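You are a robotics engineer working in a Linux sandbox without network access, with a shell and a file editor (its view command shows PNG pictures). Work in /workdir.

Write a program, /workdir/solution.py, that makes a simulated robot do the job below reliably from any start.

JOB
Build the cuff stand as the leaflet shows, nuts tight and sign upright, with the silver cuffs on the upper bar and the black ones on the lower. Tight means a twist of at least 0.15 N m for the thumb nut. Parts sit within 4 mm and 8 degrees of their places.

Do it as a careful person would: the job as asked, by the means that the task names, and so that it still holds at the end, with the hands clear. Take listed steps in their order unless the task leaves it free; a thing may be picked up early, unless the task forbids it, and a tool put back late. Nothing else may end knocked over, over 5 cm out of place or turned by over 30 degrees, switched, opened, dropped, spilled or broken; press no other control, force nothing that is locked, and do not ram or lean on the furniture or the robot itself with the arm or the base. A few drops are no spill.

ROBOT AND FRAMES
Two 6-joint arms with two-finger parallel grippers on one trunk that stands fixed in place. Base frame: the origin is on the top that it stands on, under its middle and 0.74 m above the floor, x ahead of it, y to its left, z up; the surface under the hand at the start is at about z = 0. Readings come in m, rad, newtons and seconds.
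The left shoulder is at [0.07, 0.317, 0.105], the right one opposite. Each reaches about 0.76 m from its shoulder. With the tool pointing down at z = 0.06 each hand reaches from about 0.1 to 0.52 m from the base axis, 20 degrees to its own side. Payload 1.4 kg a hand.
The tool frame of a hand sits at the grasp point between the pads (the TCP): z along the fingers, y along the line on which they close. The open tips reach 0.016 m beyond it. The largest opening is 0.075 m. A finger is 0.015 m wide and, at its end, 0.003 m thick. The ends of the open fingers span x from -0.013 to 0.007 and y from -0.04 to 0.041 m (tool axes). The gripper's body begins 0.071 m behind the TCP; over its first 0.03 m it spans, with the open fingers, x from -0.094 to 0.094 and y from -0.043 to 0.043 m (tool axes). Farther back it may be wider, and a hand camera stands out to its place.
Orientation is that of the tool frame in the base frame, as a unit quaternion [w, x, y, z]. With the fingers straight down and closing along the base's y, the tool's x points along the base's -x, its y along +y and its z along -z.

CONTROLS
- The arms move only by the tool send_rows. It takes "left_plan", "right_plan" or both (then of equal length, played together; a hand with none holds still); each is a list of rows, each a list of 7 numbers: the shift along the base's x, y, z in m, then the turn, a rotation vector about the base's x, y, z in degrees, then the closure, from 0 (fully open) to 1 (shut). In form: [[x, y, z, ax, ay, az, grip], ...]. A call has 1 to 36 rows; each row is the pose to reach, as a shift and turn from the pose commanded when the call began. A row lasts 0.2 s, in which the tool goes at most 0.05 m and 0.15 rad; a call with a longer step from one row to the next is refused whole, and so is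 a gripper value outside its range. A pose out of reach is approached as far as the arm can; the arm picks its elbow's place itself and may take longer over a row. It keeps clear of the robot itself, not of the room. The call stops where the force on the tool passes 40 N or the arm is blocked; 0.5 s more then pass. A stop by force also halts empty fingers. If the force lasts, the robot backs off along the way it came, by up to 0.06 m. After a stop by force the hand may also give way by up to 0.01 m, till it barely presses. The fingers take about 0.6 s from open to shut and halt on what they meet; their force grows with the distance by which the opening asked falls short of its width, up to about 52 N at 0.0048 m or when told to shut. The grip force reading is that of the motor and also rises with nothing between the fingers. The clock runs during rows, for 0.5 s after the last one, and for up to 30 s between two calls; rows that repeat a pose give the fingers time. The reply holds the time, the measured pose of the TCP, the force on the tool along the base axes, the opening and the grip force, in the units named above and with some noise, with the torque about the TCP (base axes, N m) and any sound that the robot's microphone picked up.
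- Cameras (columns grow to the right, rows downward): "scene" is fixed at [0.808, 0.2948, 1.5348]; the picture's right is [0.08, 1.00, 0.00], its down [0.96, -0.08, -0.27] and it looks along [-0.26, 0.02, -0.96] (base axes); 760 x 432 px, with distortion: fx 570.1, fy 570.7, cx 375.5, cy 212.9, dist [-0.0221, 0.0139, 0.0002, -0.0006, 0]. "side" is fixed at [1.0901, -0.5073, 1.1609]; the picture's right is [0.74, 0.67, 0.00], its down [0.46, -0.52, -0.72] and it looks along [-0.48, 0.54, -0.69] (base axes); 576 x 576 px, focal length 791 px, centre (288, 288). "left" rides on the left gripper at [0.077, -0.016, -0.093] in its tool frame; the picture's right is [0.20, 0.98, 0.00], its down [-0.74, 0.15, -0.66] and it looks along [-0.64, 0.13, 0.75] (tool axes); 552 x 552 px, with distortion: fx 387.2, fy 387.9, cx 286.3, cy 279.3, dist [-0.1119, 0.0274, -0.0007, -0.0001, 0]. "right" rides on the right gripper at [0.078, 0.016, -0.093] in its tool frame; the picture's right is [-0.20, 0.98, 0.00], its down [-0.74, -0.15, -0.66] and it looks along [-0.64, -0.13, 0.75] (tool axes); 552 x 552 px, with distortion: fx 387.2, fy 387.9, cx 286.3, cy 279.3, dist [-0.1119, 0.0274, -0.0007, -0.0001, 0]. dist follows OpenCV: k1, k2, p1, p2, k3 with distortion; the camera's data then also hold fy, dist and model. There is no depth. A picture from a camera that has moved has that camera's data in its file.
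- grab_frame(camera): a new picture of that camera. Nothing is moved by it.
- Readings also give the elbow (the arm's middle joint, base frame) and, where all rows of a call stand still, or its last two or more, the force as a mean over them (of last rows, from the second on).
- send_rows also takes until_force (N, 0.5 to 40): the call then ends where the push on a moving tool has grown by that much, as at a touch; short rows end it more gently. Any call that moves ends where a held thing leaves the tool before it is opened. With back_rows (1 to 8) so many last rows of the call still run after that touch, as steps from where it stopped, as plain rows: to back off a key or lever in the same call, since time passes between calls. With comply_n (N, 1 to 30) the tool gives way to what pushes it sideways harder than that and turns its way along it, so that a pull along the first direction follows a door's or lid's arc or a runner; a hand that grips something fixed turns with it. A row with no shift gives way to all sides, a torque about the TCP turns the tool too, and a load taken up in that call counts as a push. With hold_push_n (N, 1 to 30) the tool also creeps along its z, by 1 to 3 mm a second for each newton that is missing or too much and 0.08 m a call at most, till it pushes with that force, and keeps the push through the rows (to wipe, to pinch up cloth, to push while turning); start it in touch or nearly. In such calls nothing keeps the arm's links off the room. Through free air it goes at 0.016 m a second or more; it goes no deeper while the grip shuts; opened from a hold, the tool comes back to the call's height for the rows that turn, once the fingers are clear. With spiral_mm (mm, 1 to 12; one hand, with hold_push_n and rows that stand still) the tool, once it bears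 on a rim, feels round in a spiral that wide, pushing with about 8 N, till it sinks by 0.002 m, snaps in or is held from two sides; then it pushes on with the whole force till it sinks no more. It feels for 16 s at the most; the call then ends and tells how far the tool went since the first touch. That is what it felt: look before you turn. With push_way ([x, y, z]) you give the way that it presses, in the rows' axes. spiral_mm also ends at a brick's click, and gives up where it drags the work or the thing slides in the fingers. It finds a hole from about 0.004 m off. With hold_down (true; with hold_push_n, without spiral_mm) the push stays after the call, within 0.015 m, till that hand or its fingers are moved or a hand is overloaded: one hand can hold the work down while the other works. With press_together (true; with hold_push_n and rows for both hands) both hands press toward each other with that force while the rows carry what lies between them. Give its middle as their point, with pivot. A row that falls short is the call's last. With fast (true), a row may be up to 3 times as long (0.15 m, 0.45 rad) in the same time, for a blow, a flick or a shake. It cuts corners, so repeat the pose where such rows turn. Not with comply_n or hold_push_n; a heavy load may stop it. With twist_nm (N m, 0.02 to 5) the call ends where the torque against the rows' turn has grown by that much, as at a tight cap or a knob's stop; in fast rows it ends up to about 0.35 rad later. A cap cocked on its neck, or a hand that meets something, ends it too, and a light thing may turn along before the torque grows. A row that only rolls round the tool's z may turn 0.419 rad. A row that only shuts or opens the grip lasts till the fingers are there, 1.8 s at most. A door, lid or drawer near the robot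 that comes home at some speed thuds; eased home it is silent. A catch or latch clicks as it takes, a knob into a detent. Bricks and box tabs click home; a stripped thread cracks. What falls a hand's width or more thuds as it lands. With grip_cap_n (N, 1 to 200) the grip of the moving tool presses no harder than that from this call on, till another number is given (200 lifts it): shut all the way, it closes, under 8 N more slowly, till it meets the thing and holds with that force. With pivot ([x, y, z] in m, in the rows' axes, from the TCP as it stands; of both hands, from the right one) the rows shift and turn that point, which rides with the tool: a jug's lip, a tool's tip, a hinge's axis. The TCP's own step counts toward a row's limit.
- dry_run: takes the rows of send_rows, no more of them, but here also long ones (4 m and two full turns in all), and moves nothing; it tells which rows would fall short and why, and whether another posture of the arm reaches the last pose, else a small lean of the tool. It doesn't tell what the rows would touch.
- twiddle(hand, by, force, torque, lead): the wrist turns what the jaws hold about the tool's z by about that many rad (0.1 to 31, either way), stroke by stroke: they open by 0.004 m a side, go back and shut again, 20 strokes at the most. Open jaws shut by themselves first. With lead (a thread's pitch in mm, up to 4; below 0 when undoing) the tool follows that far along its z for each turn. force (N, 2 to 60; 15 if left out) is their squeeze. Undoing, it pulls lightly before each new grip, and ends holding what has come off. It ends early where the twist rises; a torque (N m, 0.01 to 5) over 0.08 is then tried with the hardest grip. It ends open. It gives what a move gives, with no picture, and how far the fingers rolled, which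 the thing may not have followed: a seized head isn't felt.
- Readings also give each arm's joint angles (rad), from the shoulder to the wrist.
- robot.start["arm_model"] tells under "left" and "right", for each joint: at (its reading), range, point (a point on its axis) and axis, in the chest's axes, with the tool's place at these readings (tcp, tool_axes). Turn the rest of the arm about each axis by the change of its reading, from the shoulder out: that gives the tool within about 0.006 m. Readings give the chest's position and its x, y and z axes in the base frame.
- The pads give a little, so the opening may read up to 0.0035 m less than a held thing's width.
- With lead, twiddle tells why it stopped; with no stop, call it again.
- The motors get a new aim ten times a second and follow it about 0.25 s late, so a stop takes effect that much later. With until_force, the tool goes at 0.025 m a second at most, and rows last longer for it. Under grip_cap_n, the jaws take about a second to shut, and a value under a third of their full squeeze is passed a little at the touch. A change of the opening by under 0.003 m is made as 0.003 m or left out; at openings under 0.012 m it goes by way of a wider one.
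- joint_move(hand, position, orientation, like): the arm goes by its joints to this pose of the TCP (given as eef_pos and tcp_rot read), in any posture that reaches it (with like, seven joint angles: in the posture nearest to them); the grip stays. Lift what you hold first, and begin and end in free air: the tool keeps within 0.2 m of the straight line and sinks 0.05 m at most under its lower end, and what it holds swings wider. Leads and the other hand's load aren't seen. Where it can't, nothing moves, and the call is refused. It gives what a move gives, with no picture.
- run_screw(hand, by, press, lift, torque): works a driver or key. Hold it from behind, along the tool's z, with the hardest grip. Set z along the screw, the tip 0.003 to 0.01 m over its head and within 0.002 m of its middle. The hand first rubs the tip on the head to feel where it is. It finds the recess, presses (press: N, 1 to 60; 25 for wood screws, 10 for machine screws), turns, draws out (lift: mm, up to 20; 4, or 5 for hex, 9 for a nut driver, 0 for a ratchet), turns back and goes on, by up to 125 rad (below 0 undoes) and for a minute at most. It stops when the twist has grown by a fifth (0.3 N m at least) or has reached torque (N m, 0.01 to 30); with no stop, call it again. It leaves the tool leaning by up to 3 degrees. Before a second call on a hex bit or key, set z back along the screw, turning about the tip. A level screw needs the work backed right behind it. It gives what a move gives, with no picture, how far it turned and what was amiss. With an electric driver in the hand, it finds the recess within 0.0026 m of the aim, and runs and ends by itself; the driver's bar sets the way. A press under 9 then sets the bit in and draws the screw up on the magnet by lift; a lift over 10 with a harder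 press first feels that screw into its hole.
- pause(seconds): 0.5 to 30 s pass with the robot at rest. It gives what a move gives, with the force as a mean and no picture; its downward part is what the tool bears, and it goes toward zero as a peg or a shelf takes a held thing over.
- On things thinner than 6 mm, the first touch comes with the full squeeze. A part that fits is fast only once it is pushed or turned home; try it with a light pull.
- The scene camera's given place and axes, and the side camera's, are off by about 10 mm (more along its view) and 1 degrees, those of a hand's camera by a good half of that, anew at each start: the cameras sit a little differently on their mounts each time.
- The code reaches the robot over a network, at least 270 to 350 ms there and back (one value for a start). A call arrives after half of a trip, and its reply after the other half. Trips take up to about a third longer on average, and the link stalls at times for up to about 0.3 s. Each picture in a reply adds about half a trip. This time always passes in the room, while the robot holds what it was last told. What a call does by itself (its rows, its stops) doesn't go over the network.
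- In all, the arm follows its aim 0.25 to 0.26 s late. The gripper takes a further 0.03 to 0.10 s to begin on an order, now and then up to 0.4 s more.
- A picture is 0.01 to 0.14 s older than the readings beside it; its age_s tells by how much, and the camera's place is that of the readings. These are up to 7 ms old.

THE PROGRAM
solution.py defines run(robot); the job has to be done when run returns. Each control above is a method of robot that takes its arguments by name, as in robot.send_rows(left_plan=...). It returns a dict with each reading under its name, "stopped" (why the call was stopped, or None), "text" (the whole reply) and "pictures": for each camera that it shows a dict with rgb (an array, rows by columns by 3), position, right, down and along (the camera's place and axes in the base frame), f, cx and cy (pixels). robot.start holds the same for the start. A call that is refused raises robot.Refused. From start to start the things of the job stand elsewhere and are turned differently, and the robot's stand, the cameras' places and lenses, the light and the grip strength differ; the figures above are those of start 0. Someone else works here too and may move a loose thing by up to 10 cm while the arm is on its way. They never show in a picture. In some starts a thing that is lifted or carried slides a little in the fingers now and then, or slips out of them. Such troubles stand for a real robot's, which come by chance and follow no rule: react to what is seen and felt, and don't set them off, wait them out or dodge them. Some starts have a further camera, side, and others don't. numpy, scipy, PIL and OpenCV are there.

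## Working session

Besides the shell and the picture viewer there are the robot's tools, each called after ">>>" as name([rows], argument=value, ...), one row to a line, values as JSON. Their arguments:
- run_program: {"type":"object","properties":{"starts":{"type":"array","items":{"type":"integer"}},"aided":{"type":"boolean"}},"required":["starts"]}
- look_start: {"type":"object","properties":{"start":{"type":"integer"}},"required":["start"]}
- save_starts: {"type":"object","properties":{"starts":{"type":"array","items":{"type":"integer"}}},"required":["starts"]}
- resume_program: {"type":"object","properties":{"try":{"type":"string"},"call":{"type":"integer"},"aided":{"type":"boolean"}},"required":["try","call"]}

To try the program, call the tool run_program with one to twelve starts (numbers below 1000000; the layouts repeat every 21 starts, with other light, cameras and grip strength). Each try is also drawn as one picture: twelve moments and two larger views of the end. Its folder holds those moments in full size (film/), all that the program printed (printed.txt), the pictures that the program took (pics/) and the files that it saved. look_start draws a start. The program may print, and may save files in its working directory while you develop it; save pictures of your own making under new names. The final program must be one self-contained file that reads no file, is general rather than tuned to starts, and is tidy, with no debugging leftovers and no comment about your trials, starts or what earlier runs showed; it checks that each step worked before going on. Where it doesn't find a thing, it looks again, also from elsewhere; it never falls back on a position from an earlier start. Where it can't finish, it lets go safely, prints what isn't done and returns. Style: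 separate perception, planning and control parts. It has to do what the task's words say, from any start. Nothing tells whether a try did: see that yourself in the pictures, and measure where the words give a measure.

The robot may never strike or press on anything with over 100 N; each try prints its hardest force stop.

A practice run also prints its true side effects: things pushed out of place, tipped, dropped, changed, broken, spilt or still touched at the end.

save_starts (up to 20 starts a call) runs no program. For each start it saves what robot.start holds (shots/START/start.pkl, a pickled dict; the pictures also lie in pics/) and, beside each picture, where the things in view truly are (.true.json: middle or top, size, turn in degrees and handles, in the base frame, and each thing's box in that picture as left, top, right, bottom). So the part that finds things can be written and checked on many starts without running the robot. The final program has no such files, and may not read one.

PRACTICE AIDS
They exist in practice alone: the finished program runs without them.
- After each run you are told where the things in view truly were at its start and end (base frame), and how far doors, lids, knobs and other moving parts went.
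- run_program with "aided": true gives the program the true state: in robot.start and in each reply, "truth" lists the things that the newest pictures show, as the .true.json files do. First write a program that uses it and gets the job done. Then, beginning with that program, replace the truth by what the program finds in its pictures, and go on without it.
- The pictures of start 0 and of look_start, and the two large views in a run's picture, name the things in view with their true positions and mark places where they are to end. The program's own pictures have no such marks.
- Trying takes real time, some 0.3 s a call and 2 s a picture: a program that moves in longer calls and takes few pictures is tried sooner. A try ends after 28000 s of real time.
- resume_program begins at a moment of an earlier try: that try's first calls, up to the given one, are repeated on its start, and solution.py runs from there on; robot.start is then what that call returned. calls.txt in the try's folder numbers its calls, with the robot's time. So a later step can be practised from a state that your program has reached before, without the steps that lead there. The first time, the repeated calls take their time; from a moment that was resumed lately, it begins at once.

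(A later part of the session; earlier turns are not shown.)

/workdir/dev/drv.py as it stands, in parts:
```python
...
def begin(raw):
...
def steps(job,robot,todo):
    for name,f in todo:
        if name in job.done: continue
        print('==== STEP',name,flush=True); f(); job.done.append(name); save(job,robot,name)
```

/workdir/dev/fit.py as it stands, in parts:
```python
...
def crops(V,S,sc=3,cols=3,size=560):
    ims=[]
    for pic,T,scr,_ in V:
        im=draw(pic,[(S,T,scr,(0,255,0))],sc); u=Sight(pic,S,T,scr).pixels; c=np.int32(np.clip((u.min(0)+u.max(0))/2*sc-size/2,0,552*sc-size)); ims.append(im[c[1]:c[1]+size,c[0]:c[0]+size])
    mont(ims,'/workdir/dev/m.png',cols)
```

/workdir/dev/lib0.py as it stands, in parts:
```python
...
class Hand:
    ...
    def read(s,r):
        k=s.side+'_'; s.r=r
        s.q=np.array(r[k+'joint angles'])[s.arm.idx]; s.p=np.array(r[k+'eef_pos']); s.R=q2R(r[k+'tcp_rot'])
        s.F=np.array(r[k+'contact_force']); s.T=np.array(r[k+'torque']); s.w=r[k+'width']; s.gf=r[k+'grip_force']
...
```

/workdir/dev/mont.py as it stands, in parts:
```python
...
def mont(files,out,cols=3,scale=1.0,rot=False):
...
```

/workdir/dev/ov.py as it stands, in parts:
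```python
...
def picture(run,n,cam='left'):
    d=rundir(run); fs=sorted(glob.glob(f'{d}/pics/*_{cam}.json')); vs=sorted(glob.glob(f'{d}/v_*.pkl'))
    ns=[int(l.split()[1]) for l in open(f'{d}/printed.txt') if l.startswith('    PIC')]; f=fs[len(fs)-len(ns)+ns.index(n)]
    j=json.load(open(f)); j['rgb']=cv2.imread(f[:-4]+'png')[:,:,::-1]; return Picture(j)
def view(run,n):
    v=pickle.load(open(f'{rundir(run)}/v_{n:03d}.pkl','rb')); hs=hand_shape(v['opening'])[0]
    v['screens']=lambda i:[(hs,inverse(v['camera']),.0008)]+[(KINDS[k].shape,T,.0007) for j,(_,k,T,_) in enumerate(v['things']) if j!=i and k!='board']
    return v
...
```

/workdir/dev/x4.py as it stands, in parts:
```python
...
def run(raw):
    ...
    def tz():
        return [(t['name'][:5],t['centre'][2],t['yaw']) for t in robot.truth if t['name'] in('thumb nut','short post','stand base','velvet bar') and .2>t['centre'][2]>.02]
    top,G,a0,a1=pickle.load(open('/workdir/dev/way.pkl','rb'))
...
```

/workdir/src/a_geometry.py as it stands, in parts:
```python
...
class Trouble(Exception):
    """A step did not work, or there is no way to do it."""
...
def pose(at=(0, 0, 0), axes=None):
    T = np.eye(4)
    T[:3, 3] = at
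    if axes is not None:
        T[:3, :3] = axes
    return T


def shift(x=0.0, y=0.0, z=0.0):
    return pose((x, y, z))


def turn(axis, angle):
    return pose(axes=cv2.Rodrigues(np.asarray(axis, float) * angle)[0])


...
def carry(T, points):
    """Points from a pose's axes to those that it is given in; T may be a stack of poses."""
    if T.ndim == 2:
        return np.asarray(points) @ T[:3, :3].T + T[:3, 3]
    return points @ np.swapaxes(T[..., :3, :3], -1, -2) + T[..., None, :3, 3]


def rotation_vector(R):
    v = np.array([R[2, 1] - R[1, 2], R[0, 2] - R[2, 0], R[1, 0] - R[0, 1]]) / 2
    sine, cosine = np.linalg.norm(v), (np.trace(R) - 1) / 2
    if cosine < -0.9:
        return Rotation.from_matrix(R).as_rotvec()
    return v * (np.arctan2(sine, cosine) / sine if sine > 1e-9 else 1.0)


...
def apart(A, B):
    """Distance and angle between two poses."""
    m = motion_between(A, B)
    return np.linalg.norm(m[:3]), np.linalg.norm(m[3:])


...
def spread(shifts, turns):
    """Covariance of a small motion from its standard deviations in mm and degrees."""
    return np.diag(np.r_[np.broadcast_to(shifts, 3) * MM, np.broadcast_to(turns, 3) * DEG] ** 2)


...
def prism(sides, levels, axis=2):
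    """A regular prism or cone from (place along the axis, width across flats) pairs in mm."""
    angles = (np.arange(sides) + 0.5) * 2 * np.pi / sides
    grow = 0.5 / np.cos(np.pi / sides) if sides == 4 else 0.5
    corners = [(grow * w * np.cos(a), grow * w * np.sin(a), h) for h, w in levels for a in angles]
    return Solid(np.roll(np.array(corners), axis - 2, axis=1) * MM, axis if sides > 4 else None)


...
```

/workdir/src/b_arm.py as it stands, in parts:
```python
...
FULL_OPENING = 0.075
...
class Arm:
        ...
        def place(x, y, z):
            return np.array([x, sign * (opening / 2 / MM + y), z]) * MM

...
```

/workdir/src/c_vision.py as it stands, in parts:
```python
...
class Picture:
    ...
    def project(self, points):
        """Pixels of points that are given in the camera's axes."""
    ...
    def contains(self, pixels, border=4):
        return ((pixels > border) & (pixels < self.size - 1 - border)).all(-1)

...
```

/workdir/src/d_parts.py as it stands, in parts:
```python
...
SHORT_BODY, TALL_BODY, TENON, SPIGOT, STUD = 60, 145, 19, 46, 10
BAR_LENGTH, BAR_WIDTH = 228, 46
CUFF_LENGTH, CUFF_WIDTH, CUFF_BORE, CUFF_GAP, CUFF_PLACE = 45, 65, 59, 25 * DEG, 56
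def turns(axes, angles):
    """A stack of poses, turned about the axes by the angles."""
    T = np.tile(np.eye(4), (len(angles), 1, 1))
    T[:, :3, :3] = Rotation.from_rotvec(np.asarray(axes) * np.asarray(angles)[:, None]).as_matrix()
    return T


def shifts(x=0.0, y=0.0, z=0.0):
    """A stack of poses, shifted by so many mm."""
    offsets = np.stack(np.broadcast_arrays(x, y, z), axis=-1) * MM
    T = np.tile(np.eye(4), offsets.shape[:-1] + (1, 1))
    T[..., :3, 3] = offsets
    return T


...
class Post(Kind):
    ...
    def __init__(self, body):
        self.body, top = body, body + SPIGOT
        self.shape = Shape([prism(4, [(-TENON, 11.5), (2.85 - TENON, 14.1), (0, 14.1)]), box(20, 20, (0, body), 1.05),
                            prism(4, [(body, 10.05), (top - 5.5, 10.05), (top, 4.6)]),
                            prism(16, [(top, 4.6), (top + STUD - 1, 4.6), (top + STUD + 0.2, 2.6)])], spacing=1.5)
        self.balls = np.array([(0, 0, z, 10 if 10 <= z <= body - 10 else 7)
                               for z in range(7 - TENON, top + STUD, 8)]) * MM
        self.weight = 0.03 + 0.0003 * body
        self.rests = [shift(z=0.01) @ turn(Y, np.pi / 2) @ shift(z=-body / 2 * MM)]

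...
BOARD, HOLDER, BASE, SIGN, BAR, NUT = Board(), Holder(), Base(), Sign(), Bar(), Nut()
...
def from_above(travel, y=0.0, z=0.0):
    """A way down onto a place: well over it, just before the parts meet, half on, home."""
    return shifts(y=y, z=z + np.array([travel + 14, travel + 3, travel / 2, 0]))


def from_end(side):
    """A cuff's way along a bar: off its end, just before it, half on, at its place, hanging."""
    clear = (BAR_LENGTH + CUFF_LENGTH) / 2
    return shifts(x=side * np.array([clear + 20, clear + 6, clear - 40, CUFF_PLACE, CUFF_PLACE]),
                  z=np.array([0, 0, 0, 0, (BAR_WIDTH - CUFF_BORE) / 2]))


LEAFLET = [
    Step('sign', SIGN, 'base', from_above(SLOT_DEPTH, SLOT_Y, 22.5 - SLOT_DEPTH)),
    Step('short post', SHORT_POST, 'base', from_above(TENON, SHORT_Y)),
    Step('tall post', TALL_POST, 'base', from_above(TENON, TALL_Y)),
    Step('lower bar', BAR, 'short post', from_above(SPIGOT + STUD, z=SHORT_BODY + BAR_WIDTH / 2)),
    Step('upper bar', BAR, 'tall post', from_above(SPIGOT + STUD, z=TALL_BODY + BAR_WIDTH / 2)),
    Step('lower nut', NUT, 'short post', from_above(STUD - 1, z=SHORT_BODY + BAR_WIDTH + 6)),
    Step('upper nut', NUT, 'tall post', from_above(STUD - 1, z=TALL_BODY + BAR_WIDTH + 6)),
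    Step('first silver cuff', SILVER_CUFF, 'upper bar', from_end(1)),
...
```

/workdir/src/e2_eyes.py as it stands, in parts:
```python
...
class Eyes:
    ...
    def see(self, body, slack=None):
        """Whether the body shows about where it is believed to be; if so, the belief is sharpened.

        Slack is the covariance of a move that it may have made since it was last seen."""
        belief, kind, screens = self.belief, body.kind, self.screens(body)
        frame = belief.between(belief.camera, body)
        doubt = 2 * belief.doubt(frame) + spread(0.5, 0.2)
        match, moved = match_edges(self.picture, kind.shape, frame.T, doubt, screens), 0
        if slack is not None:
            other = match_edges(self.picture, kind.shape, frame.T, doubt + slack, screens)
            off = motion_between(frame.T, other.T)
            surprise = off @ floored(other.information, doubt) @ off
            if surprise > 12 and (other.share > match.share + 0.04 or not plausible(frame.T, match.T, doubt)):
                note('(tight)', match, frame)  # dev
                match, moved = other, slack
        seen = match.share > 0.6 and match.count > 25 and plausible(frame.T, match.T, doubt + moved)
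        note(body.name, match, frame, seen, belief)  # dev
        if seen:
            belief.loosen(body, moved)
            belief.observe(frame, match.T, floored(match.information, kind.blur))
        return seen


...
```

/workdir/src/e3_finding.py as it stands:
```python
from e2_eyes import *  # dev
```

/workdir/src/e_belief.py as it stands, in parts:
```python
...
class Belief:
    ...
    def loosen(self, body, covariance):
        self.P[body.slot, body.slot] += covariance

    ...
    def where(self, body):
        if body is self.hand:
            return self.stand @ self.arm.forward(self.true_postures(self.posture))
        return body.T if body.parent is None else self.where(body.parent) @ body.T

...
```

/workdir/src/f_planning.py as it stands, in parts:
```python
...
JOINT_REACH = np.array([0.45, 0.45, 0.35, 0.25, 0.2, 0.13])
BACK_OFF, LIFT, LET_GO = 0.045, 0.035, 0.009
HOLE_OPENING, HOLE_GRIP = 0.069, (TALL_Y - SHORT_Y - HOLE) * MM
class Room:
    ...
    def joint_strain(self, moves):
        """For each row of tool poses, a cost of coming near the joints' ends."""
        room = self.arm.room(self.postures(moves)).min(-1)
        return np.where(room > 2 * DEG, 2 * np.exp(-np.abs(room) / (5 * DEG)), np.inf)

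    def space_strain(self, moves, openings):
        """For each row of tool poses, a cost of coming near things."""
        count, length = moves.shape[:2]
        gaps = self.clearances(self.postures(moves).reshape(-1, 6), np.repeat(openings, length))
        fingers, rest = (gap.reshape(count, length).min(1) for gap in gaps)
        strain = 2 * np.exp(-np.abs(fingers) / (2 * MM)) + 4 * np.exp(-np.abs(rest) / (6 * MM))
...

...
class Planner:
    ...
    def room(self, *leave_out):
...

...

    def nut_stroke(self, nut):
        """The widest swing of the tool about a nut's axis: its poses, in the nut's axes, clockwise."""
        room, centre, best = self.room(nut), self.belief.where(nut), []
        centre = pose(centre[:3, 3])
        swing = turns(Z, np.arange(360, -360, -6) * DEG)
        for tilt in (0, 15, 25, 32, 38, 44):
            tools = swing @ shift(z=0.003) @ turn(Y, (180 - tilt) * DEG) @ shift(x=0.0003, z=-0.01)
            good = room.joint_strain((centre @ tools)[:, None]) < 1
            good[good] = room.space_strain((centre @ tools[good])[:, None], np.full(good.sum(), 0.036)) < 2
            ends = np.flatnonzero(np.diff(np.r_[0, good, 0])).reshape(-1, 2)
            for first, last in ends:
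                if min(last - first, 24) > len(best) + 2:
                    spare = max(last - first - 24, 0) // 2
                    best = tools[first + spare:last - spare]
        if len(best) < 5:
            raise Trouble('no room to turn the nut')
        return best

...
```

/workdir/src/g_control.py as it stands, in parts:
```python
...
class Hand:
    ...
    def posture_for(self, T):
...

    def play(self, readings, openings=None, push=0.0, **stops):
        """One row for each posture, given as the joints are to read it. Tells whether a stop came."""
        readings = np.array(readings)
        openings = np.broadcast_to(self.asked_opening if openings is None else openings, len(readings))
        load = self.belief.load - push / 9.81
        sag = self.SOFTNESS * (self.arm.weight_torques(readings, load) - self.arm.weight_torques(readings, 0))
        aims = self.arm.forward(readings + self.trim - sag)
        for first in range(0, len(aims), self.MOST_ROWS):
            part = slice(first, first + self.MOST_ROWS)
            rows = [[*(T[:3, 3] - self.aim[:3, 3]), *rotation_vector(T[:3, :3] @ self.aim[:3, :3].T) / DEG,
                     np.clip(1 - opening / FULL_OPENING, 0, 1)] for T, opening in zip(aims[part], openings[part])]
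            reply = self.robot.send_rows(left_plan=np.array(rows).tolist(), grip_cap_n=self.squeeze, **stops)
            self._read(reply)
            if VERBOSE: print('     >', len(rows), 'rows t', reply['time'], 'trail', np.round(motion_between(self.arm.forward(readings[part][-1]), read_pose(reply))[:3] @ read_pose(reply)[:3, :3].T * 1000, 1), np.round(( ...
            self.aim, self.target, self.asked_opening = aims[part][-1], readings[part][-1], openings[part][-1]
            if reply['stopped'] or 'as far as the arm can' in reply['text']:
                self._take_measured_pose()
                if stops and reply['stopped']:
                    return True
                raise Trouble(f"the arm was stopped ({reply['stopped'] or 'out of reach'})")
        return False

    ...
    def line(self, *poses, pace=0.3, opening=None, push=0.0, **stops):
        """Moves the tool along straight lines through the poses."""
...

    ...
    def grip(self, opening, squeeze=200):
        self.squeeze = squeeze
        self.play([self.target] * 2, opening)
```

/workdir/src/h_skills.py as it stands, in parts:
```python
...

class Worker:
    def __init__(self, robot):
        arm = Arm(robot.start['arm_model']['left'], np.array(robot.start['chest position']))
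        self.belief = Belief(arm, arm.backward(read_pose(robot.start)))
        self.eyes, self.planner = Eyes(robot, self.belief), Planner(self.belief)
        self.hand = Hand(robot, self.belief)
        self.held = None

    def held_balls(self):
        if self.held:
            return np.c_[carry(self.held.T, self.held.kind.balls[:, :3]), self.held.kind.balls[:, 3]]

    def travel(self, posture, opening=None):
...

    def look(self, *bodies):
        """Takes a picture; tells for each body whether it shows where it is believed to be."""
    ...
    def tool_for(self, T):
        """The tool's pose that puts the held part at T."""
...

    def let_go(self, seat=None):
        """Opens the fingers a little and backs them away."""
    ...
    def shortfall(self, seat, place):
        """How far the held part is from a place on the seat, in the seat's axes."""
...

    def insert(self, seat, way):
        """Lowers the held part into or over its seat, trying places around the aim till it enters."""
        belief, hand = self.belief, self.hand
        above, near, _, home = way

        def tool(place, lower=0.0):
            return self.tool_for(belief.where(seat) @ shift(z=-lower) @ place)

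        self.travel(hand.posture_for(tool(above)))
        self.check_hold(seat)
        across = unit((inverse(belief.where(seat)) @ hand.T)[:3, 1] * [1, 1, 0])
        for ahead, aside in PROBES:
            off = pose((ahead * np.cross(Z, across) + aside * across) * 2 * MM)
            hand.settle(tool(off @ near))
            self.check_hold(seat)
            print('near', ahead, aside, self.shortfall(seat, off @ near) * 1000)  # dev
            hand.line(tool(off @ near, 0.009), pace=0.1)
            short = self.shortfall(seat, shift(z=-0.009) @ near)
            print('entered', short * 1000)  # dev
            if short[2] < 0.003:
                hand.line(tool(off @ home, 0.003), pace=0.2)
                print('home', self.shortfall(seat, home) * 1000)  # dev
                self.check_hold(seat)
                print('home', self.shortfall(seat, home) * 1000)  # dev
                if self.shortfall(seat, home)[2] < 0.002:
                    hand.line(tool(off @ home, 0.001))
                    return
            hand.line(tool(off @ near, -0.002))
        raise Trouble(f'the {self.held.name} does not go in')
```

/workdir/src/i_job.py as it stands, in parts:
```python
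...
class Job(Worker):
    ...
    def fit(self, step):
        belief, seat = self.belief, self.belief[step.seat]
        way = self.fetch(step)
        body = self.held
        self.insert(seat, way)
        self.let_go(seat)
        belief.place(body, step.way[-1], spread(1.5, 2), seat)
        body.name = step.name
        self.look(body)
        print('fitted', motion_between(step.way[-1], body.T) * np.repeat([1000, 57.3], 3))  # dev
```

```bash
cd /workdir; grep -v "see \|PIC" runs/025_start13/printed.txt | cut -c1-230
```

```text
resumed /workdir/runs/024_start13/ck_0318.pkl stroke15 [-0.1 -0.1 -0.1]
STROKE 0 [342.12 372.21 148.48] [-1.22 -0.31 30.21] [('stand', 0.022, -22.0), ('short', 0.084, 66.0), ('velve', 0.118, 154.0), ('thumb', 0.147, 65.0)]
     > 18 rows t 687.3 trail [-0.  -0.8  0.9] [ 0.  -0.3  0.1 -0.2 -0.2 -0.1] F [-4.5, 1.2, -3.1] T [-0.03, -0.05, -0.04] w 0.0341 0.1
     > 2 rows t 689.3 trail [0.3 0.4 0.9] [-0.1 -0.3  0.2 -0.3  0.   0.1] F [4.3, -0.1, 3.7] T [-0.05, 0.07, -0.04] w 0.023 18.3
     > 5 rows t 691.1 trail [0.3 0.8 1. ] [ 0.  -0.3  0.1 -0.2  0.4  0.8] F [4.2, -1.1, 3.9] T [-0.01, 0.1, 0.07] w 0.023 18.5
   lag [-0.34  0.54 -0.75] [('stand', 0.022, -22.0), ('short', 0.084, 66.0), ('velve', 0.118, 154.0), ('thumb', 0.147, 45.0)]
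     > 5 rows t 693.0 trail [1.1 0.7 0.7] [ 0.  -0.3  0.2 -0.5  0.4  0.5] F [0.4, -2.1, 3.6] T [0.05, 0.03, 0.08] w 0.023 18.1
   lag [-0.29  0.63 -0.54] [('stand', 0.022, -22.0), ('short', 0.084, 65.0), ('velve', 0.118, 154.0), ('thumb', 0.147, 25.0)]
     > 5 rows t 695.0 trail [0.6 0.2 0.7] [-0.1 -0.2  0.1 -0.2  0.1  0.5] F [4.7, 0.6, 3.1] T [0.0, 0.07, 0.03] w 0.023 18.3
   lag [ 0.06  0.44 -0.53] [('stand', 0.022, -22.0), ('short', 0.084, 65.0), ('velve', 0.118, 153.0), ('thumb', 0.147, 5.0)]
     > 5 rows t 696.9 trail [ 1.3 -0.3  0.8] [ 0.  -0.3  0.2 -0.6  0.1  0.9] F [2.3, 0.5, 2.2] T [0.03, -0.1, 0.04] w 0.023 17.9
   lag [ 0.14  0.64 -0.86] [('stand', 0.022, -22.0), ('short', 0.084, 65.0), ('velve', 0.118, 153.0), ('thumb', 0.147, -15.0)]
     > 5 rows t 698.8 trail [ 1.1 -0.1  0.4] [-0.2 -0.4  0.5 -0.8 -0.3  0.6] F [-3.3, -3.0, 1.1] T [0.02, 0.01, 0.11] w 0.023 18.2
   lag [ 0.27  0.79 -0.56] [('stand', 0.022, -22.0), ('short', 0.084, 65.0), ('velve', 0.118, 153.0), ('thumb', 0.147, -35.0)]
     > 5 rows t 700.7 trail [ 0.8 -0.3  0.4] [-0.1 -0.5  0.5 -0.8 -0.3  0.6] F [-2.9, -2.7, 0.1] T [0.02, 0.0, 0.13] w 0.023 18.4
   lag [ 0.22  0.66 -0.58] [('stand', 0.022, -22.0), ('short', 0.084, 65.0), ('velve', 0.118, 153.0), ('thumb', 0.147, -55.0)]
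   held [('stand', 0.022, -22.0), ('short', 0.084, 65.0), ('velve', 0.118, 153.0), ('thumb', 0.147, -55.0)]
     > 2 rows t 703.0 trail [0.8 0.2 0.6] [-0.2 -0.1  0.1 -0.3 -0.4  0.2] F [-2.5, -2.5, -2.4] T [-0.02, -0.06, 0.02] w 0.0341 0.1
     > 1 rows t 704.1 trail [0.8 0.2 0.6] [-0.2 -0.1  0.1 -0.3 -0.4  0.2] F [-2.8, -1.7, -1.8] T [-0.02, -0.03, 0.01] w 0.0341 0.1
== CHECKPOINT stroke0 call 330 t 704.1
STROKE 1 [342.11 372.29 148.23] [-1.26 -0.27 29.96] [('stand', 0.022, -22.0), ('short', 0.084, 65.0), ('velve', 0.118, 153.0), ('thumb', 0.147, -55.0)]
     > 18 rows t 710.1 trail [-0.7  0.1 -0.3] [ 0.  -0.4  0.5 -0.4  0.1 -0.1] F [-3.2, 0.7, -2.6] T [-0.04, -0.03, -0.06] w 0.0341 0.1
     > 2 rows t 712.1 trail [-0.3  0.6 -0.3] [-0.1 -0.5  0.6 -0.6  0.1 -0.2] F [-0.1, 0.0, 0.7] T [-0.01, 0.0, -0.02] w 0.0223 16.9
     > 5 rows t 714.0 trail [-0.3  1.2  0.1] [-0.1 -0.4  0.5 -0.4  0.4  0.6] F [-1.1, -0.8, 0.7] T [0.03, 0.1, 0.07] w 0.0223 17.5
   lag [-0.35  0.53 -0.66] [('stand', 0.022, -22.0), ('short', 0.084, 66.0), ('velve', 0.118, 153.0), ('thumb', 0.147, -74.0)]
     > 5 rows t 716.0 trail [0.1 1.3 0.2] [-0.  -0.5  0.5 -0.6  0.4  0.3] F [1.0, -1.7, 1.9] T [0.05, 0.05, 0.06] w 0.0223 17.2
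   lag [-0.41  0.58 -0.46] [('stand', 0.022, -22.0), ('short', 0.084, 66.0), ('velve', 0.118, 153.0), ('thumb', 0.147, -94.0)]
     > 5 rows t 717.9 trail [0.7 0.6 0.1] [ 0.1 -0.   0.1 -0.3  0.4  0.6] F [4.1, 0.2, 2.9] T [0.02, 0.02, 0.07] w 0.0223 17.2
   lag [-0.24  0.24 -0.6 ] [('stand', 0.022, -22.0), ('short', 0.084, 65.0), ('velve', 0.118, 153.0), ('thumb', 0.147, -114.0)]
     > 5 rows t 719.9 trail [0.3 0.8 0.2] [-0.1 -0.5  0.5 -0.7  0.2  0.4] F [1.1, -0.3, 0.7] T [0.01, -0.01, 0.11] w 0.0223 17.0
   lag [-0.14  0.62 -0.56] [('stand', 0.022, -22.0), ('short', 0.084, 65.0), ('velve', 0.118, 153.0), ('thumb', 0.147, -134.0)]
     > 5 rows t 721.9 trail [ 0.6 -0.7 -0. ] [-0.1 -0.5  0.6 -0.9 -0.   1.6] F [-3.2, -1.2, -0.3] T [-0.02, -0.07, 0.2] w 0.0226 18.8
   lag [ 0.43  0.62 -1.46] [('stand', 0.022, -22.0), ('short', 0.084, 64.0), ('velve', 0.118, 152.0), ('thumb', 0.147, -147.0)]
     > 5 rows t 723.8 trail [-0.3  0.8 -0.2] [ 0.1 -0.4  0.5 -0.6  0.5  0.7] F [-2.8, -2.2, 1.0] T [0.0, -0.05, 0.09] w 0.0228 19.9
   lag [-0.38  0.19 -0.69] [('stand', 0.022, -22.0), ('short', 0.084, 65.0), ('velve', 0.118, 152.0), ('thumb', 0.147, -147.0)]
   held [('stand', 0.022, -22.0), ('short', 0.084, 65.0), ('velve', 0.118, 152.0), ('thumb', 0.147, -147.0)]
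     > 2 rows t 725.9 trail [-0.5  0.4  0.3] [-0.1 -0.5  0.5 -0.5  0.1  0.3] F [0.8, -1.2, -0.5] T [0.02, 0.0, 0.05] w 0.0338 0.0
     > 1 rows t 727.0 trail [-0.5  0.4  0.3] [-0.1 -0.5  0.5 -0.5  0.1  0.3] F [1.6, 0.1, -0.5] T [0.02, -0.01, 0.02] w 0.0338 0.1
== CHECKPOINT stroke1 call 342 t 727.0
STROKE 2 [341.96 372.18 148.09] [-1.34 -0.47 29.8 ] [('stand', 0.022, -22.0), ('short', 0.084, 65.0), ('velve', 0.118, 153.0), ('thumb', 0.147, -147.0)]
     > 18 rows t 733.1 trail [-0.1  0.   0.4] [-0.1 -0.5  0.4 -0.5 -0.1 -0.4] F [-3.4, 1.3, -2.6] T [-0.02, -0.02, -0.02] w 0.0338 0.0
     > 2 rows t 735.0 trail [1.  1.1 0.6] [-0.1 -0.3  0.2 -0.5  0.1 -0. ] F [-4.3, -0.2, -0.4] T [-0.04, -0.07, 0.0] w 0.0233 15.8
     > 5 rows t 737.4 trail [1.  2.1 0.8] [-0.2 -0.4  0.4 -0.7  0.4  0.6] F [3.7, -1.4, 3.7] T [0.07, 0.06, 0.12] w 0.0223 16.2
   lag [-0.42  0.91 -0.84] [('stand', 0.022, -23.0), ('short', 0.084, 65.0), ('velve', 0.118, 152.0), ('thumb', 0.147, -147.0)]
     > 5 rows t 739.2 trail [2.  1.7 0.8] [-0.1 -0.3  0.3 -0.8  0.5  0.9] F [2.6, 0.9, -0.6] T [0.07, 0.05, 0.18] w 0.023 20.1
   lag [-0.37  1.01 -1.01] [('stand', 0.022, -23.0), ('short', 0.084, 64.0), ('velve', 0.118, 152.0), ('thumb', 0.147, -147.0)]
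     > 5 rows t 741.1 trail [0.7 0.2 0.3] [ 0.1 -0.3  0.3 -0.5  0.6  1.6] F [-3.9, -2.0, 0.1] T [0.07, -0.09, 0.3] w 0.0223 16.6
   lag [-0.04  0.68 -1.6 ] [('stand', 0.022, -23.0), ('short', 0.084, 64.0), ('velve', 0.118, 152.0), ('thumb', 0.147, -148.0)]
     > 5 rows t 743.0 trail [ 0.3  0.2 -0.1] [-0.1 -0.5  0.6 -0.7  0.   0.9] F [2.5, -0.9, 4.3] T [0.03, 0.0, 0.16] w 0.023 20.0
   lag [ 0.17  0.64 -0.97] [('stand', 0.022, -23.0), ('short', 0.084, 64.0), ('velve', 0.118, 152.0), ('thumb', 0.147, -148.0)]
     > 5 rows t 744.9 trail [-1.1  0.1  0.2] [ 0.1 -0.3  0.3 -0.2  0.8  1.8] F [-1.2, -1.0, -0.5] T [0.06, -0.05, 0.3] w 0.0226 17.7
   lag [-0.05 -0.06 -1.78] [('stand', 0.022, -23.0), ('short', 0.084, 64.0), ('velve', 0.118, 152.0), ('thumb', 0.147, -148.0)]
     > 5 rows t 746.8 trail [-1.5  1.4  0. ] [-0.1 -0.3  0.3 -0.2  0.5  0.6] F [-3.3, -2.5, 0.1] T [0.07, -0.05, 0.12] w 0.0228 18.6
   lag [-0.31 -0.08 -0.79] [('stand', 0.022, -23.0), ('short', 0.084, 65.0), ('velve', 0.118, 152.0), ('thumb', 0.147, -148.0)]
   held [('stand', 0.022, -23.0), ('short', 0.084, 65.0), ('velve', 0.118, 152.0), ('thumb', 0.147, -147.0)]
     > 2 rows t 749.0 trail [-1.2  0.9  0.4] [-0.2 -0.2  0.1  0.1  0.1  0.3] F [-0.5, -0.9, -0.5] T [0.0, 0.07, 0.01] w 0.0338 0.0
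     > 1 rows t 750.1 trail [-1.2  0.9  0.4] [-0.2 -0.2  0.1  0.1  0.1  0.3] F [-0.5, -1.2, -1.0] T [0.04, 0.07, 0.07] w 0.0338 0.0
== CHECKPOINT stroke2 call 354 t 750.1
STROKE 3 [341.96 372.35 148.01] [-1.39 -0.42 29.73] [('stand', 0.022, -23.0), ('short', 0.084, 65.0), ('velve', 0.118, 153.0), ('thumb', 0.147, -147.0)]
     > 18 rows t 756.2 trail [ 0.4 -0.2 -0.5] [-0.2 -0.4  0.5 -0.7 -0.4 -0.5] F [-5.1, 1.1, -4.0] T [-0.04, -0.06, -0.03] w 0.0338 0.0
     > 2 rows t 758.2 trail [0.8 0.3 0. ] [-0.  -0.4  0.5 -0.7  0.   0. ] F [4.4, 0.2, 2.8] T [-0.07, 0.08, -0.01] w 0.023 17.9
     > 5 rows t 760.6 trail [1.9 2.3 0.1] [-0.1 -0.1  0.2 -0.6  0.6  0.7] F [3.0, -0.8, 2.9] T [0.03, 0.02, 0.11] w 0.0221 18.2
   lag [-0.55  0.69 -0.89] [('stand', 0.022, -23.0), ('short', 0.084, 65.0), ('velve', 0.118, 152.0), ('thumb', 0.147, -147.0)]
     > 5 rows t 762.6 trail [3.9 3.1 1.5] [ 0.  -0.3  0.4 -1.4  1.   0.7] F [4.3, -0.5, 1.6] T [0.06, -0.04, 0.08] w 0.0197 5.7
   lag [-0.95  1.41 -0.99] [('stand', 0.022, -23.0), ('short', 0.084, 67.0), ('velve', 0.118, 155.0), ('thumb', 0.147, -145.0)]
     > 5 rows t 764.2 trail [7.2 3.8 3.7] [ 0.7  0.  -0.1 -1.7  3.   5.1] F [2.2, 0.5, 1.0] T [-0.04, -0.04, -0.02] w 0.0007 0.3 stopped in row 4 (left hand): the held thing left the tool; the commanded pose is now the measured on
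Traceback (most recent call last):
  File "/workdir/dev/x4.py", line 15, in run
    hand.line(at(a+10*DEG,-.0005),at(a,-.0005),pace=.8,push=1)
    ~~~~~~~~~^^^^^^^^^^^^^^^^^^^^^^^^^^^^^^^^^^^^^^^^^^^^^^^^^
  File "/workdir/src/g_control.py", line 93, in line
    return self.play(self.paced([self.target, *self.belief.readings_for(postures)], pace), opening, push, **stops)
           ~~~~~~~~~^^^^^^^^^^^^^^^^^^^^^^^^^^^^^^^^^^^^^^^^^^^^^^^^^^^^^^^^^^^^^^^^^^^^^^^^^^^^^^^^^^^^^^^^^^^^^^
  File "/workdir/src/g_control.py", line 66, in play
    raise Trouble(f"the arm was stopped ({reply['stopped'] or 'out of reach'})")
a_geometry.Trouble: the arm was stopped (stopped in row 4 (left hand): the held thing left the tool; the commanded pose is now the measured one)
```

```bash
cd /workdir
python3 - <<'E'
import sys; sys.path[:0]=['dev','src']
from fit import *
v=view(25,int(sorted(glob.glob('runs/025*/v_*'))[0][-7:-4]))
print([ {k:x for k,x in t.items()} for t in v['truth'] if t['name']=='thumb nut'][0])
V=[]
for run,n in ((22,198),(23,202),(20,187),(20,166),(20,177),(20,180),(22,201),(23,213),(19,100)):
    try: v=view(run,n)
    except Exception as e: print(e); continue
    pic=picture(run,n)
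    for i,(name,k,T,r) in enumerate(v['things']):
        if k in('short','tall'):
            p=carry(T,[0,0,(KINDS[k].body+50)*MM]); u=pic.project(p)
            if pic.contains(u,10) and p[2]<.2 and p[2]>0:
                c=np.int32(np.clip(u-40,0,552-80)); im=pic.rgb[c[1]:c[1]+80,c[0]:c[0]+80,::-1].astype(np.uint8); im=cv2.resize(im,None,fx=5,fy=5,interpolation=cv2.INTER_CUBIC)
                cv2.putText(im,'%d %d %s %.2f px/mm'%(run,n,k,.387/p[2]),(4,14),0,.5,(0,255,255),1); V.append(im)
mont(V,'dev/m.png',4)
E
```

```text
{'name': 'thumb nut', 'centre': [0.344, 0.372, 0.147], 'size': [0.024, 0.023, 0.012], 'yaw': 65.0, 'tilt': 0, 'foot_top_z': [0.141, 0.153]}
```

View /workdir/dev/m.png

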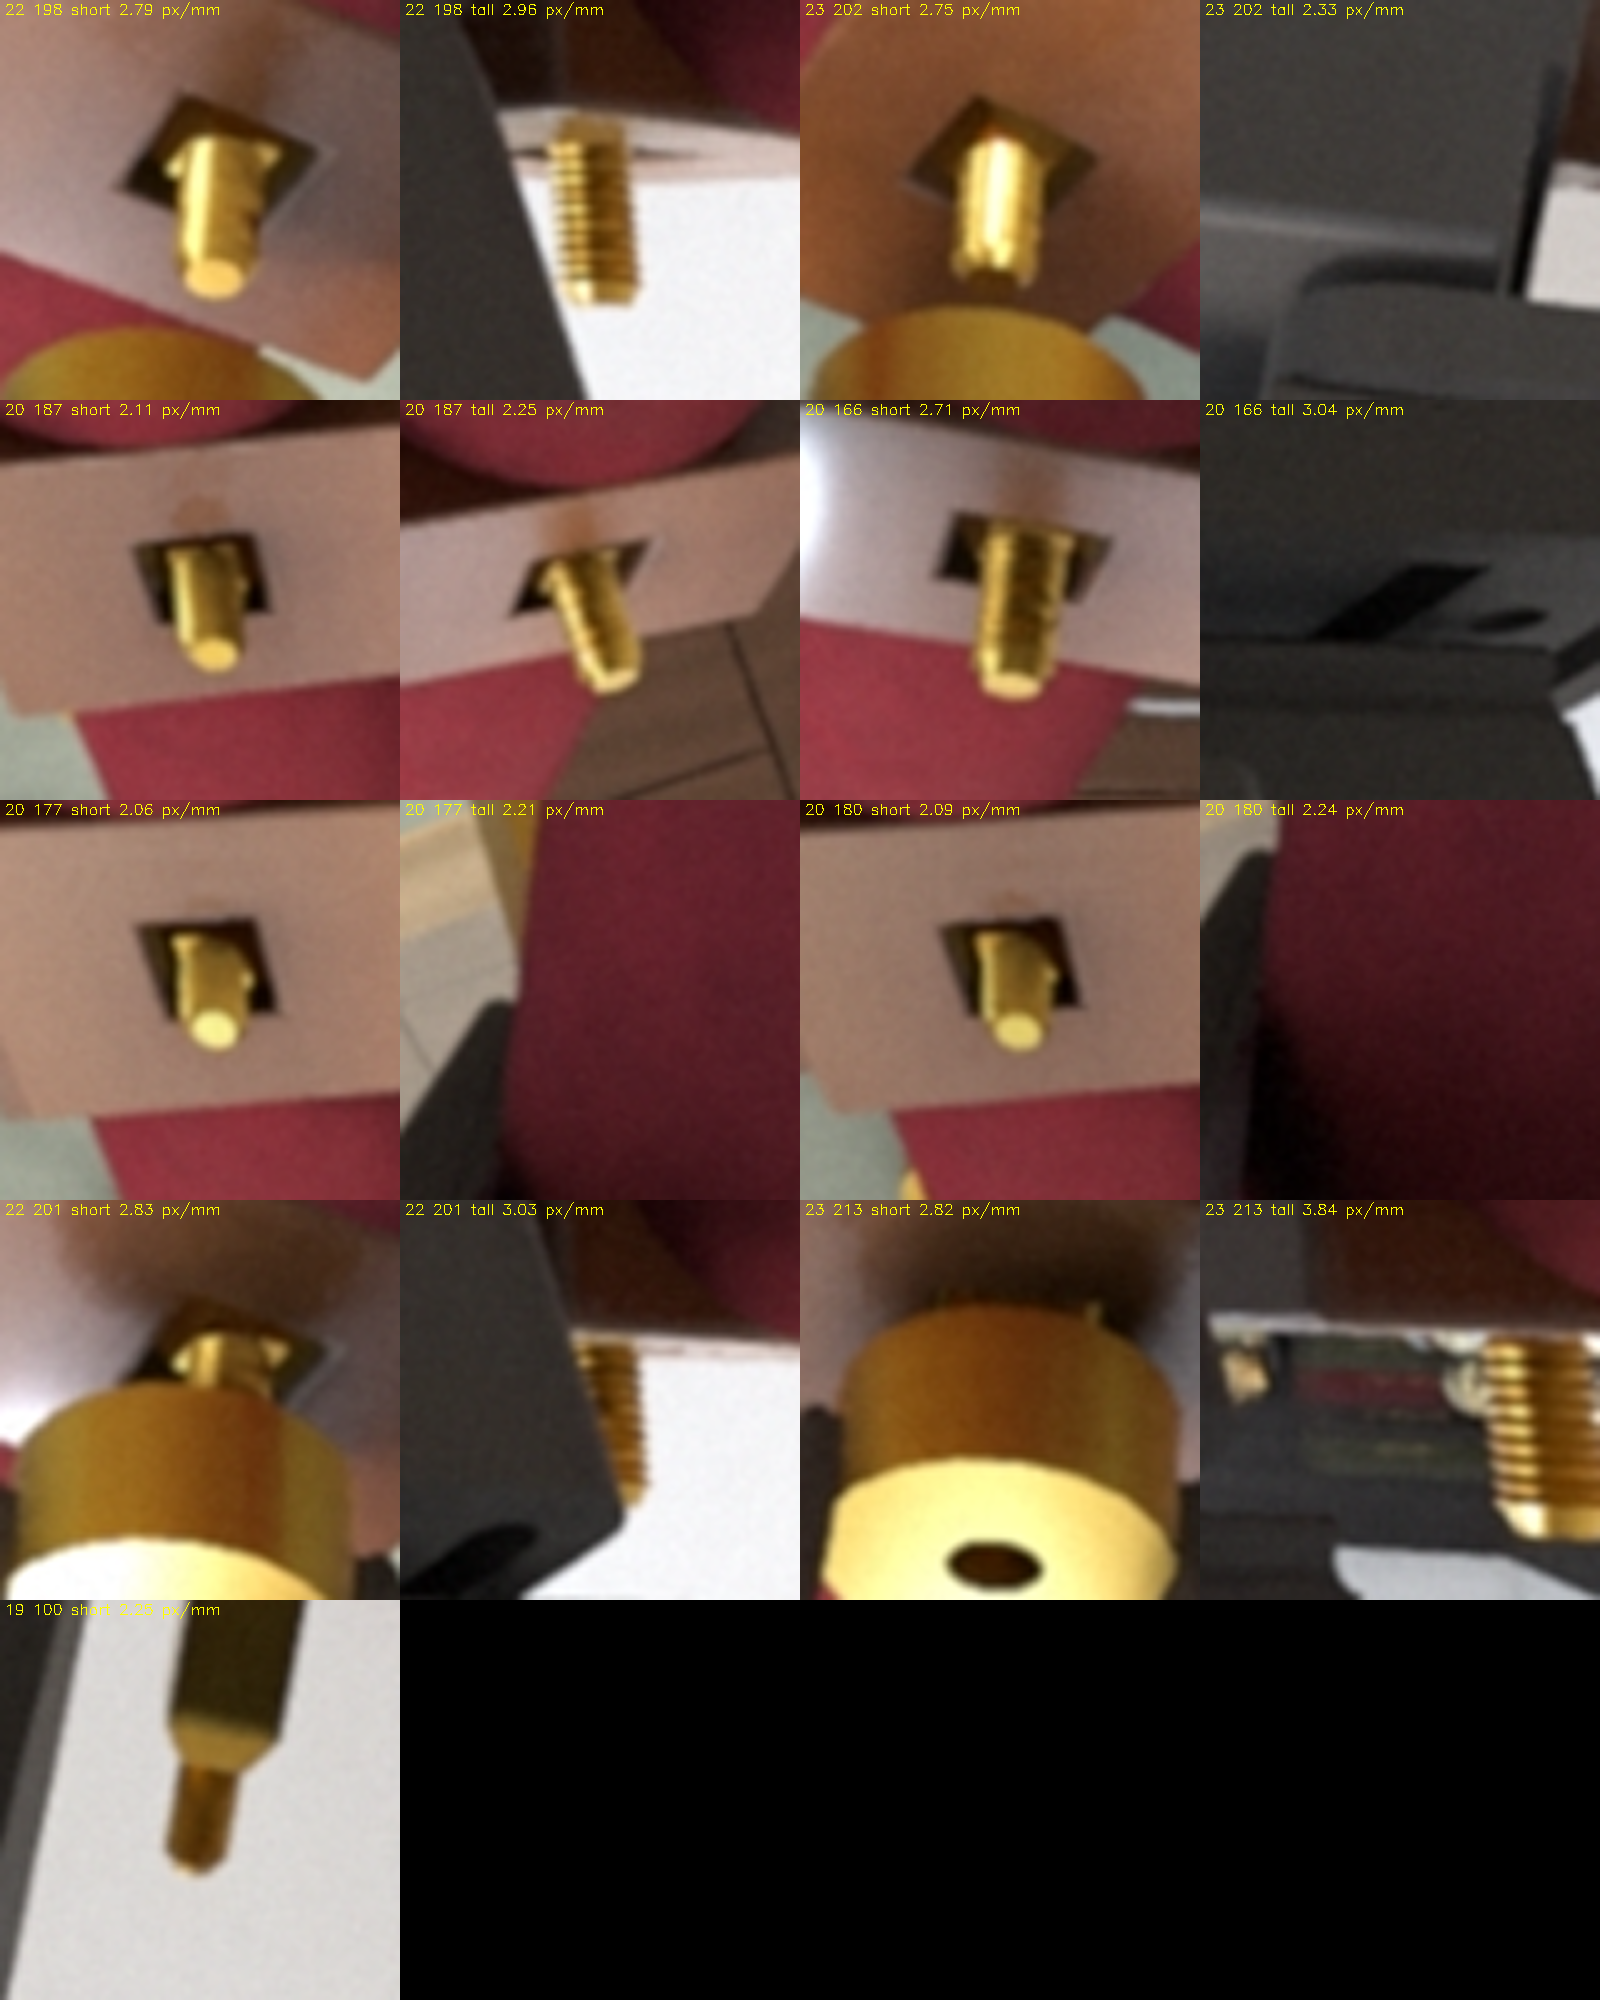

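```bash
cd /workdir; python3 - <<'E'
p='src/d_parts.py'; s=open(p).read()
s=s.replace("""prism(4, [(body, 10.05), (top - 5.5, 10.05), (top, 4.6)]),
                            prism(16, [(top, 4.6), (top + STUD - 1, 4.6), (top + STUD + 0.2, 2.6)])], spacing=1.5)""","""prism(4, [(body, 10.05), (top - 5, 10.05), (top, 5.5)]),
                            prism(16, [(top, 5.4), (top + STUD - 0.8, 5.4), (top + STUD, 4)])], spacing=1.2)""")
s=s.replace("""def from_end(side):""",'''def onto_stud(body):
    """A nut's way down to the start of the thread, and a first turn on it."""
    way = from_above(STUD - THREAD, z=body + BAR_WIDTH + THREAD + NUT_HEIGHT / 2)
    return np.concatenate([way, way[-1] @ turns(Z, np.array([-20, -40, -60]) * DEG)])


def from_end(side):''')
s=s.replace("from_above(STUD - 1, z=SHORT_BODY + BAR_WIDTH + 6)","onto_stud(SHORT_BODY)").replace("from_above(STUD - 1, z=TALL_BODY + BAR_WIDTH + 6)","onto_stud(TALL_BODY)")
s=s.replace("BAR_LENGTH, BAR_WIDTH = 228, 46","BAR_LENGTH, BAR_WIDTH, NUT_HEIGHT, THREAD, PITCH = 228, 46, 12.2, 6.5, 1")
open(p,'w').write(s)
p='src/g_control.py'; s=open(p).read()
s=s.replace("""        readings = np.array(readings)
        openings = np.broadcast_to(self.asked_opening if openings is None else openings, len(readings))
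""","""        if opening not in (None, self.asked_opening):
            readings, self.asked_opening = [self.target, *readings], opening
        readings, closure = np.array(readings), np.clip(1 - self.asked_opening / FULL_OPENING, 0, 1)
""")
s=s.replace("def play(self, readings, openings=None,","def play(self, readings, opening=None,")
s=s.replace("""            rows = [[*(T[:3, 3] - self.aim[:3, 3]), *rotation_vector(T[:3, :3] @ self.aim[:3, :3].T) / DEG,
                     np.clip(1 - opening / FULL_OPENING, 0, 1)] for T, opening in zip(aims[part], openings[part])]
""","""            rows = [[*(T[:3, 3] - self.aim[:3, 3]), *rotation_vector(T[:3, :3] @ self.aim[:3, :3].T) / DEG, closure]
                    for T in aims[part]]
""")
s=s.replace("self.aim, self.target, self.asked_opening = aims[part][-1], readings[part][-1], openings[part][-1]","self.aim, self.target = aims[part][-1], readings[part][-1]")
s=s.replace("self.play([self.target] * 2, opening)","self.play([self.target], opening)")
open(p,'w').write(s)
p='src/e2_eyes.py'; s=open(p).read()
s=s.replace("match.share > 0.6 and match.count > 25","match.share > 0.55 and match.count > 15")
open(p,'w').write(s)
p='src/h_skills.py'; s=open(p).read()
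s=s.replace("above, near, _, home = way","above, near, _, home = way[:4]")
s+='''
    def screw_down(self, nut, post):
        """Turns a nut down its stud, stroke by stroke, till it bears the twist."""
        belief, hand = self.belief, self.hand
        stroke, stiff = self.planner.nut_stroke(nut), False
        descent = shift(z=-PITCH * MM * (len(stroke) - 1) * STROKE_STEP / (2 * np.pi))

        def tools(first, last):
            return pose(belief.where(nut)[:3, 3]) @ stroke[np.linspace(first, last, abs(last - first) // 3 + 2, dtype=int)]

        self.travel(hand.posture_for(tools(0, 0)[0] @ shift(z=-0.03)), NUT_OPENING)
        for count in range(60):
            if stiff or count % 3 == 0:
                belief.loosen(post, spread(0.1, (0.1, 0.1, 1)))
                belief.loosen(nut, spread(0.5, 0.3))
                print('STROKE', count, self.look(nut), nut.T[:3, 3] * 1000)  # dev
                hand.line(tools(0, 0)[0])
            if stiff and self.bears_twist(belief.where(nut)[:3, 3]):
                break
            hand.squeeze = NUT.squeeze
            stiff = hand.line(*tools(0, len(stroke) - 1), pace=0.95, opening=0, push=1, twist_nm=0.15)
            nut.T = descent @ nut.T
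            now = np.argmin([apart(T, hand.T)[1] for T in stroke])
            hand.line(*tools(now, 0), pace=0.95, opening=NUT_OPENING)
        else:
            raise Trouble(f'the {nut.name} does not get tight')
        hand.line(hand.wanted @ shift(z=-0.035), opening=NUT_OPENING)

    def bears_twist(self, centre):
        """With the hardest grip, twists the nut on by small steps; tells whether it has stood firm."""
        hand = self.hand
        hand.grip(0)
        for _ in range(10):
            hand.line(pose(centre) @ turn(Z, -2 * DEG) @ pose(-centre) @ hand.wanted)
            if hand.reply['left_torque'][2] > TIGHT_READING:
                return True
        return False
'''
s=s.replace("\n\n\nclass Worker:","\nNUT_OPENING, TIGHT_READING = 0.035, 0.4\n\n\nclass Worker:")
open(p,'w').write(s)
p='src/f_planning.py'; s=open(p).read()
s=s.replace("swing = turns(Z, np.arange(360, -360, -6) * DEG)","swing = turns(Z, np.arange(2 * np.pi, -2 * np.pi, -STROKE_STEP))")
s=s.replace("BACK_OFF, LIFT, LET_GO = 0.045, 0.035, 0.009","BACK_OFF, LIFT, LET_GO, STROKE_STEP = 0.045, 0.035, 0.009, 6 * DEG")
s=s.replace("tools = swing @ shift(z=0.003) @ turn(Y, (180 - tilt) * DEG) @ shift(x=0.0003, z=-0.01)","tools = swing @ shift(z=0.0035) @ turn(Y, (180 - tilt) * DEG) @ shift(x=0.0003, z=-0.01)")
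s=s.replace("room, centre, best = self.room(nut), self.belief.where(nut), []","room, centre, best = self.room(nut), self.belief.where(nut), []")
open(p,'w').write(s)
p='src/i_job.py'; s=open(p).read()
s=s.replace("""        self.insert(seat, way)
        self.let_go(seat)
        belief.place(body, step.way[-1], spread(1.5, 2), seat)
        body.name = step.name
        self.look(body)
""","""        self.insert(seat, way)
        if step.kind is NUT:
            self.hand.line(*(self.tool_for(belief.where(seat) @ T) for T in way[4:]), pace=0.6, push=2)
        self.let_go(seat)
        belief.place(body, step.way[-1], spread(1.5, 2), seat)
        body.name = step.name
        self.look(body)
""")
open(p,'w').write(s)
E
cat > dev/x3.py <<'E'
from drv import *
def run(raw):
    robot,job=begin(raw); b=job.belief
    todo=[('survey',job.survey),('base',job.place_base)]
    for s in LEAFLET[:7]:
        todo.append((s.name,lambda s=s:job.fit(s)))
        if s.kind is NUT: todo.append((s.name+' tight',lambda s=s:job.screw_down(b[s.name],b[s.seat])))
    try: steps(job,robot,todo)
    except Trouble: traceback.print_exc(file=sys.stdout)
E
dev/use.sh x3; grep -n "twin" src/f_planning.py src/i_job.py | head
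```

```text
src/f_planning.py:134:                ups = np.unique(np.round([(rest @ twin)[2] for rest in kind.rests for twin in kind.twins], 5), axis=0)
src/f_planning.py:186:        """For these grasps of the pool, the twins with which they come from above at a part that lies."""
src/f_planning.py:187:        twins = np.array(kind.twins)
src/f_planning.py:188:        which, twin = np.nonzero((kind.rests[0] @ twins @ self.pool(kind).T[indices, None])[..., 2, 2] < -0.5)
src/f_planning.py:190:        return indices[which[keep]], twins[twin[keep]], costs[which[keep]]
src/f_planning.py:202:        moves = [taking(rests[:, None] @ twins @ pool.T[indices]) for indices, twins, _ in sides]
src/f_planning.py:208:                index, twin, _ = (field[first.argmin()] for field in sides[0])
src/f_planning.py:209:                way = np.array([shift(z=LIFT) @ rests[k] @ twin, rests[k] @ twin])
src/f_planning.py:221:                moves = np.array([leaving(way @ twin, pool.T) for twin in step.kind.twins])
src/i_job.py:36:            ways = [seat @ step.way @ twin for twin in step.kind.twins]
```

```bash
cd /workdir; python3 - <<'E'
p='src/h_skills.py'; s=open(p).read()
s=s.replace("""            hand.line(tool(off @ near, 0.009), pace=0.1)
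            short = self.shortfall(seat, shift(z=-0.009) @ near)
""","""            hand.line(tool(off @ near, 0.003 + probe), pace=0.1)
            short = self.shortfall(seat, shift(z=-0.003 - probe) @ near)
""")
s=s.replace("if short[2] < 0.003:","if short[2] < probe / 2:")
s=s.replace("""        above, near, _, home = way[:4]
""","""        above, near, _, home = way[:4]
        probe = min(0.006, near[2, 3] - home[2, 3] - 0.002)
""")
open(p,'w').write(s)
p='src/f_planning.py'; s=open(p).read()
old=s[s.index("    def nut_stroke"):s.index("            ends = np.flatnonzero")]
new='''    def nut_stroke(self, nut):
        """The widest swing of the tool about a nut's axis: its poses, from the nut's centre, clockwise."""
        room, post, best = self.room(nut), nut.parent, []
        heights = post.kind.body + BAR_WIDTH + NUT_HEIGHT / 2 + np.array([1, THREAD])
        centres = shifts(*(carry(self.belief.where(post), heights[:, None] * Z * MM) / MM).T)
        swing = turns(Z, np.arange(2 * np.pi, -2 * np.pi, -STROKE_STEP))
        for tilt in (0, 15, 25, 32, 38, 44):
            tools = swing @ shift(z=0.0035) @ turn(Y, (180 - tilt) * DEG) @ shift(x=0.0003, z=-0.01)
            moves = centres @ tools[:, None]
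            good = room.joint_strain(moves) < 1
            good[good] = room.space_strain(moves[good], np.full(good.sum(), 0.036)) < 2.5
'''
s=s.replace(old,new)
open(p,'w').write(s)
E
echo ok
```

```text
ok
```

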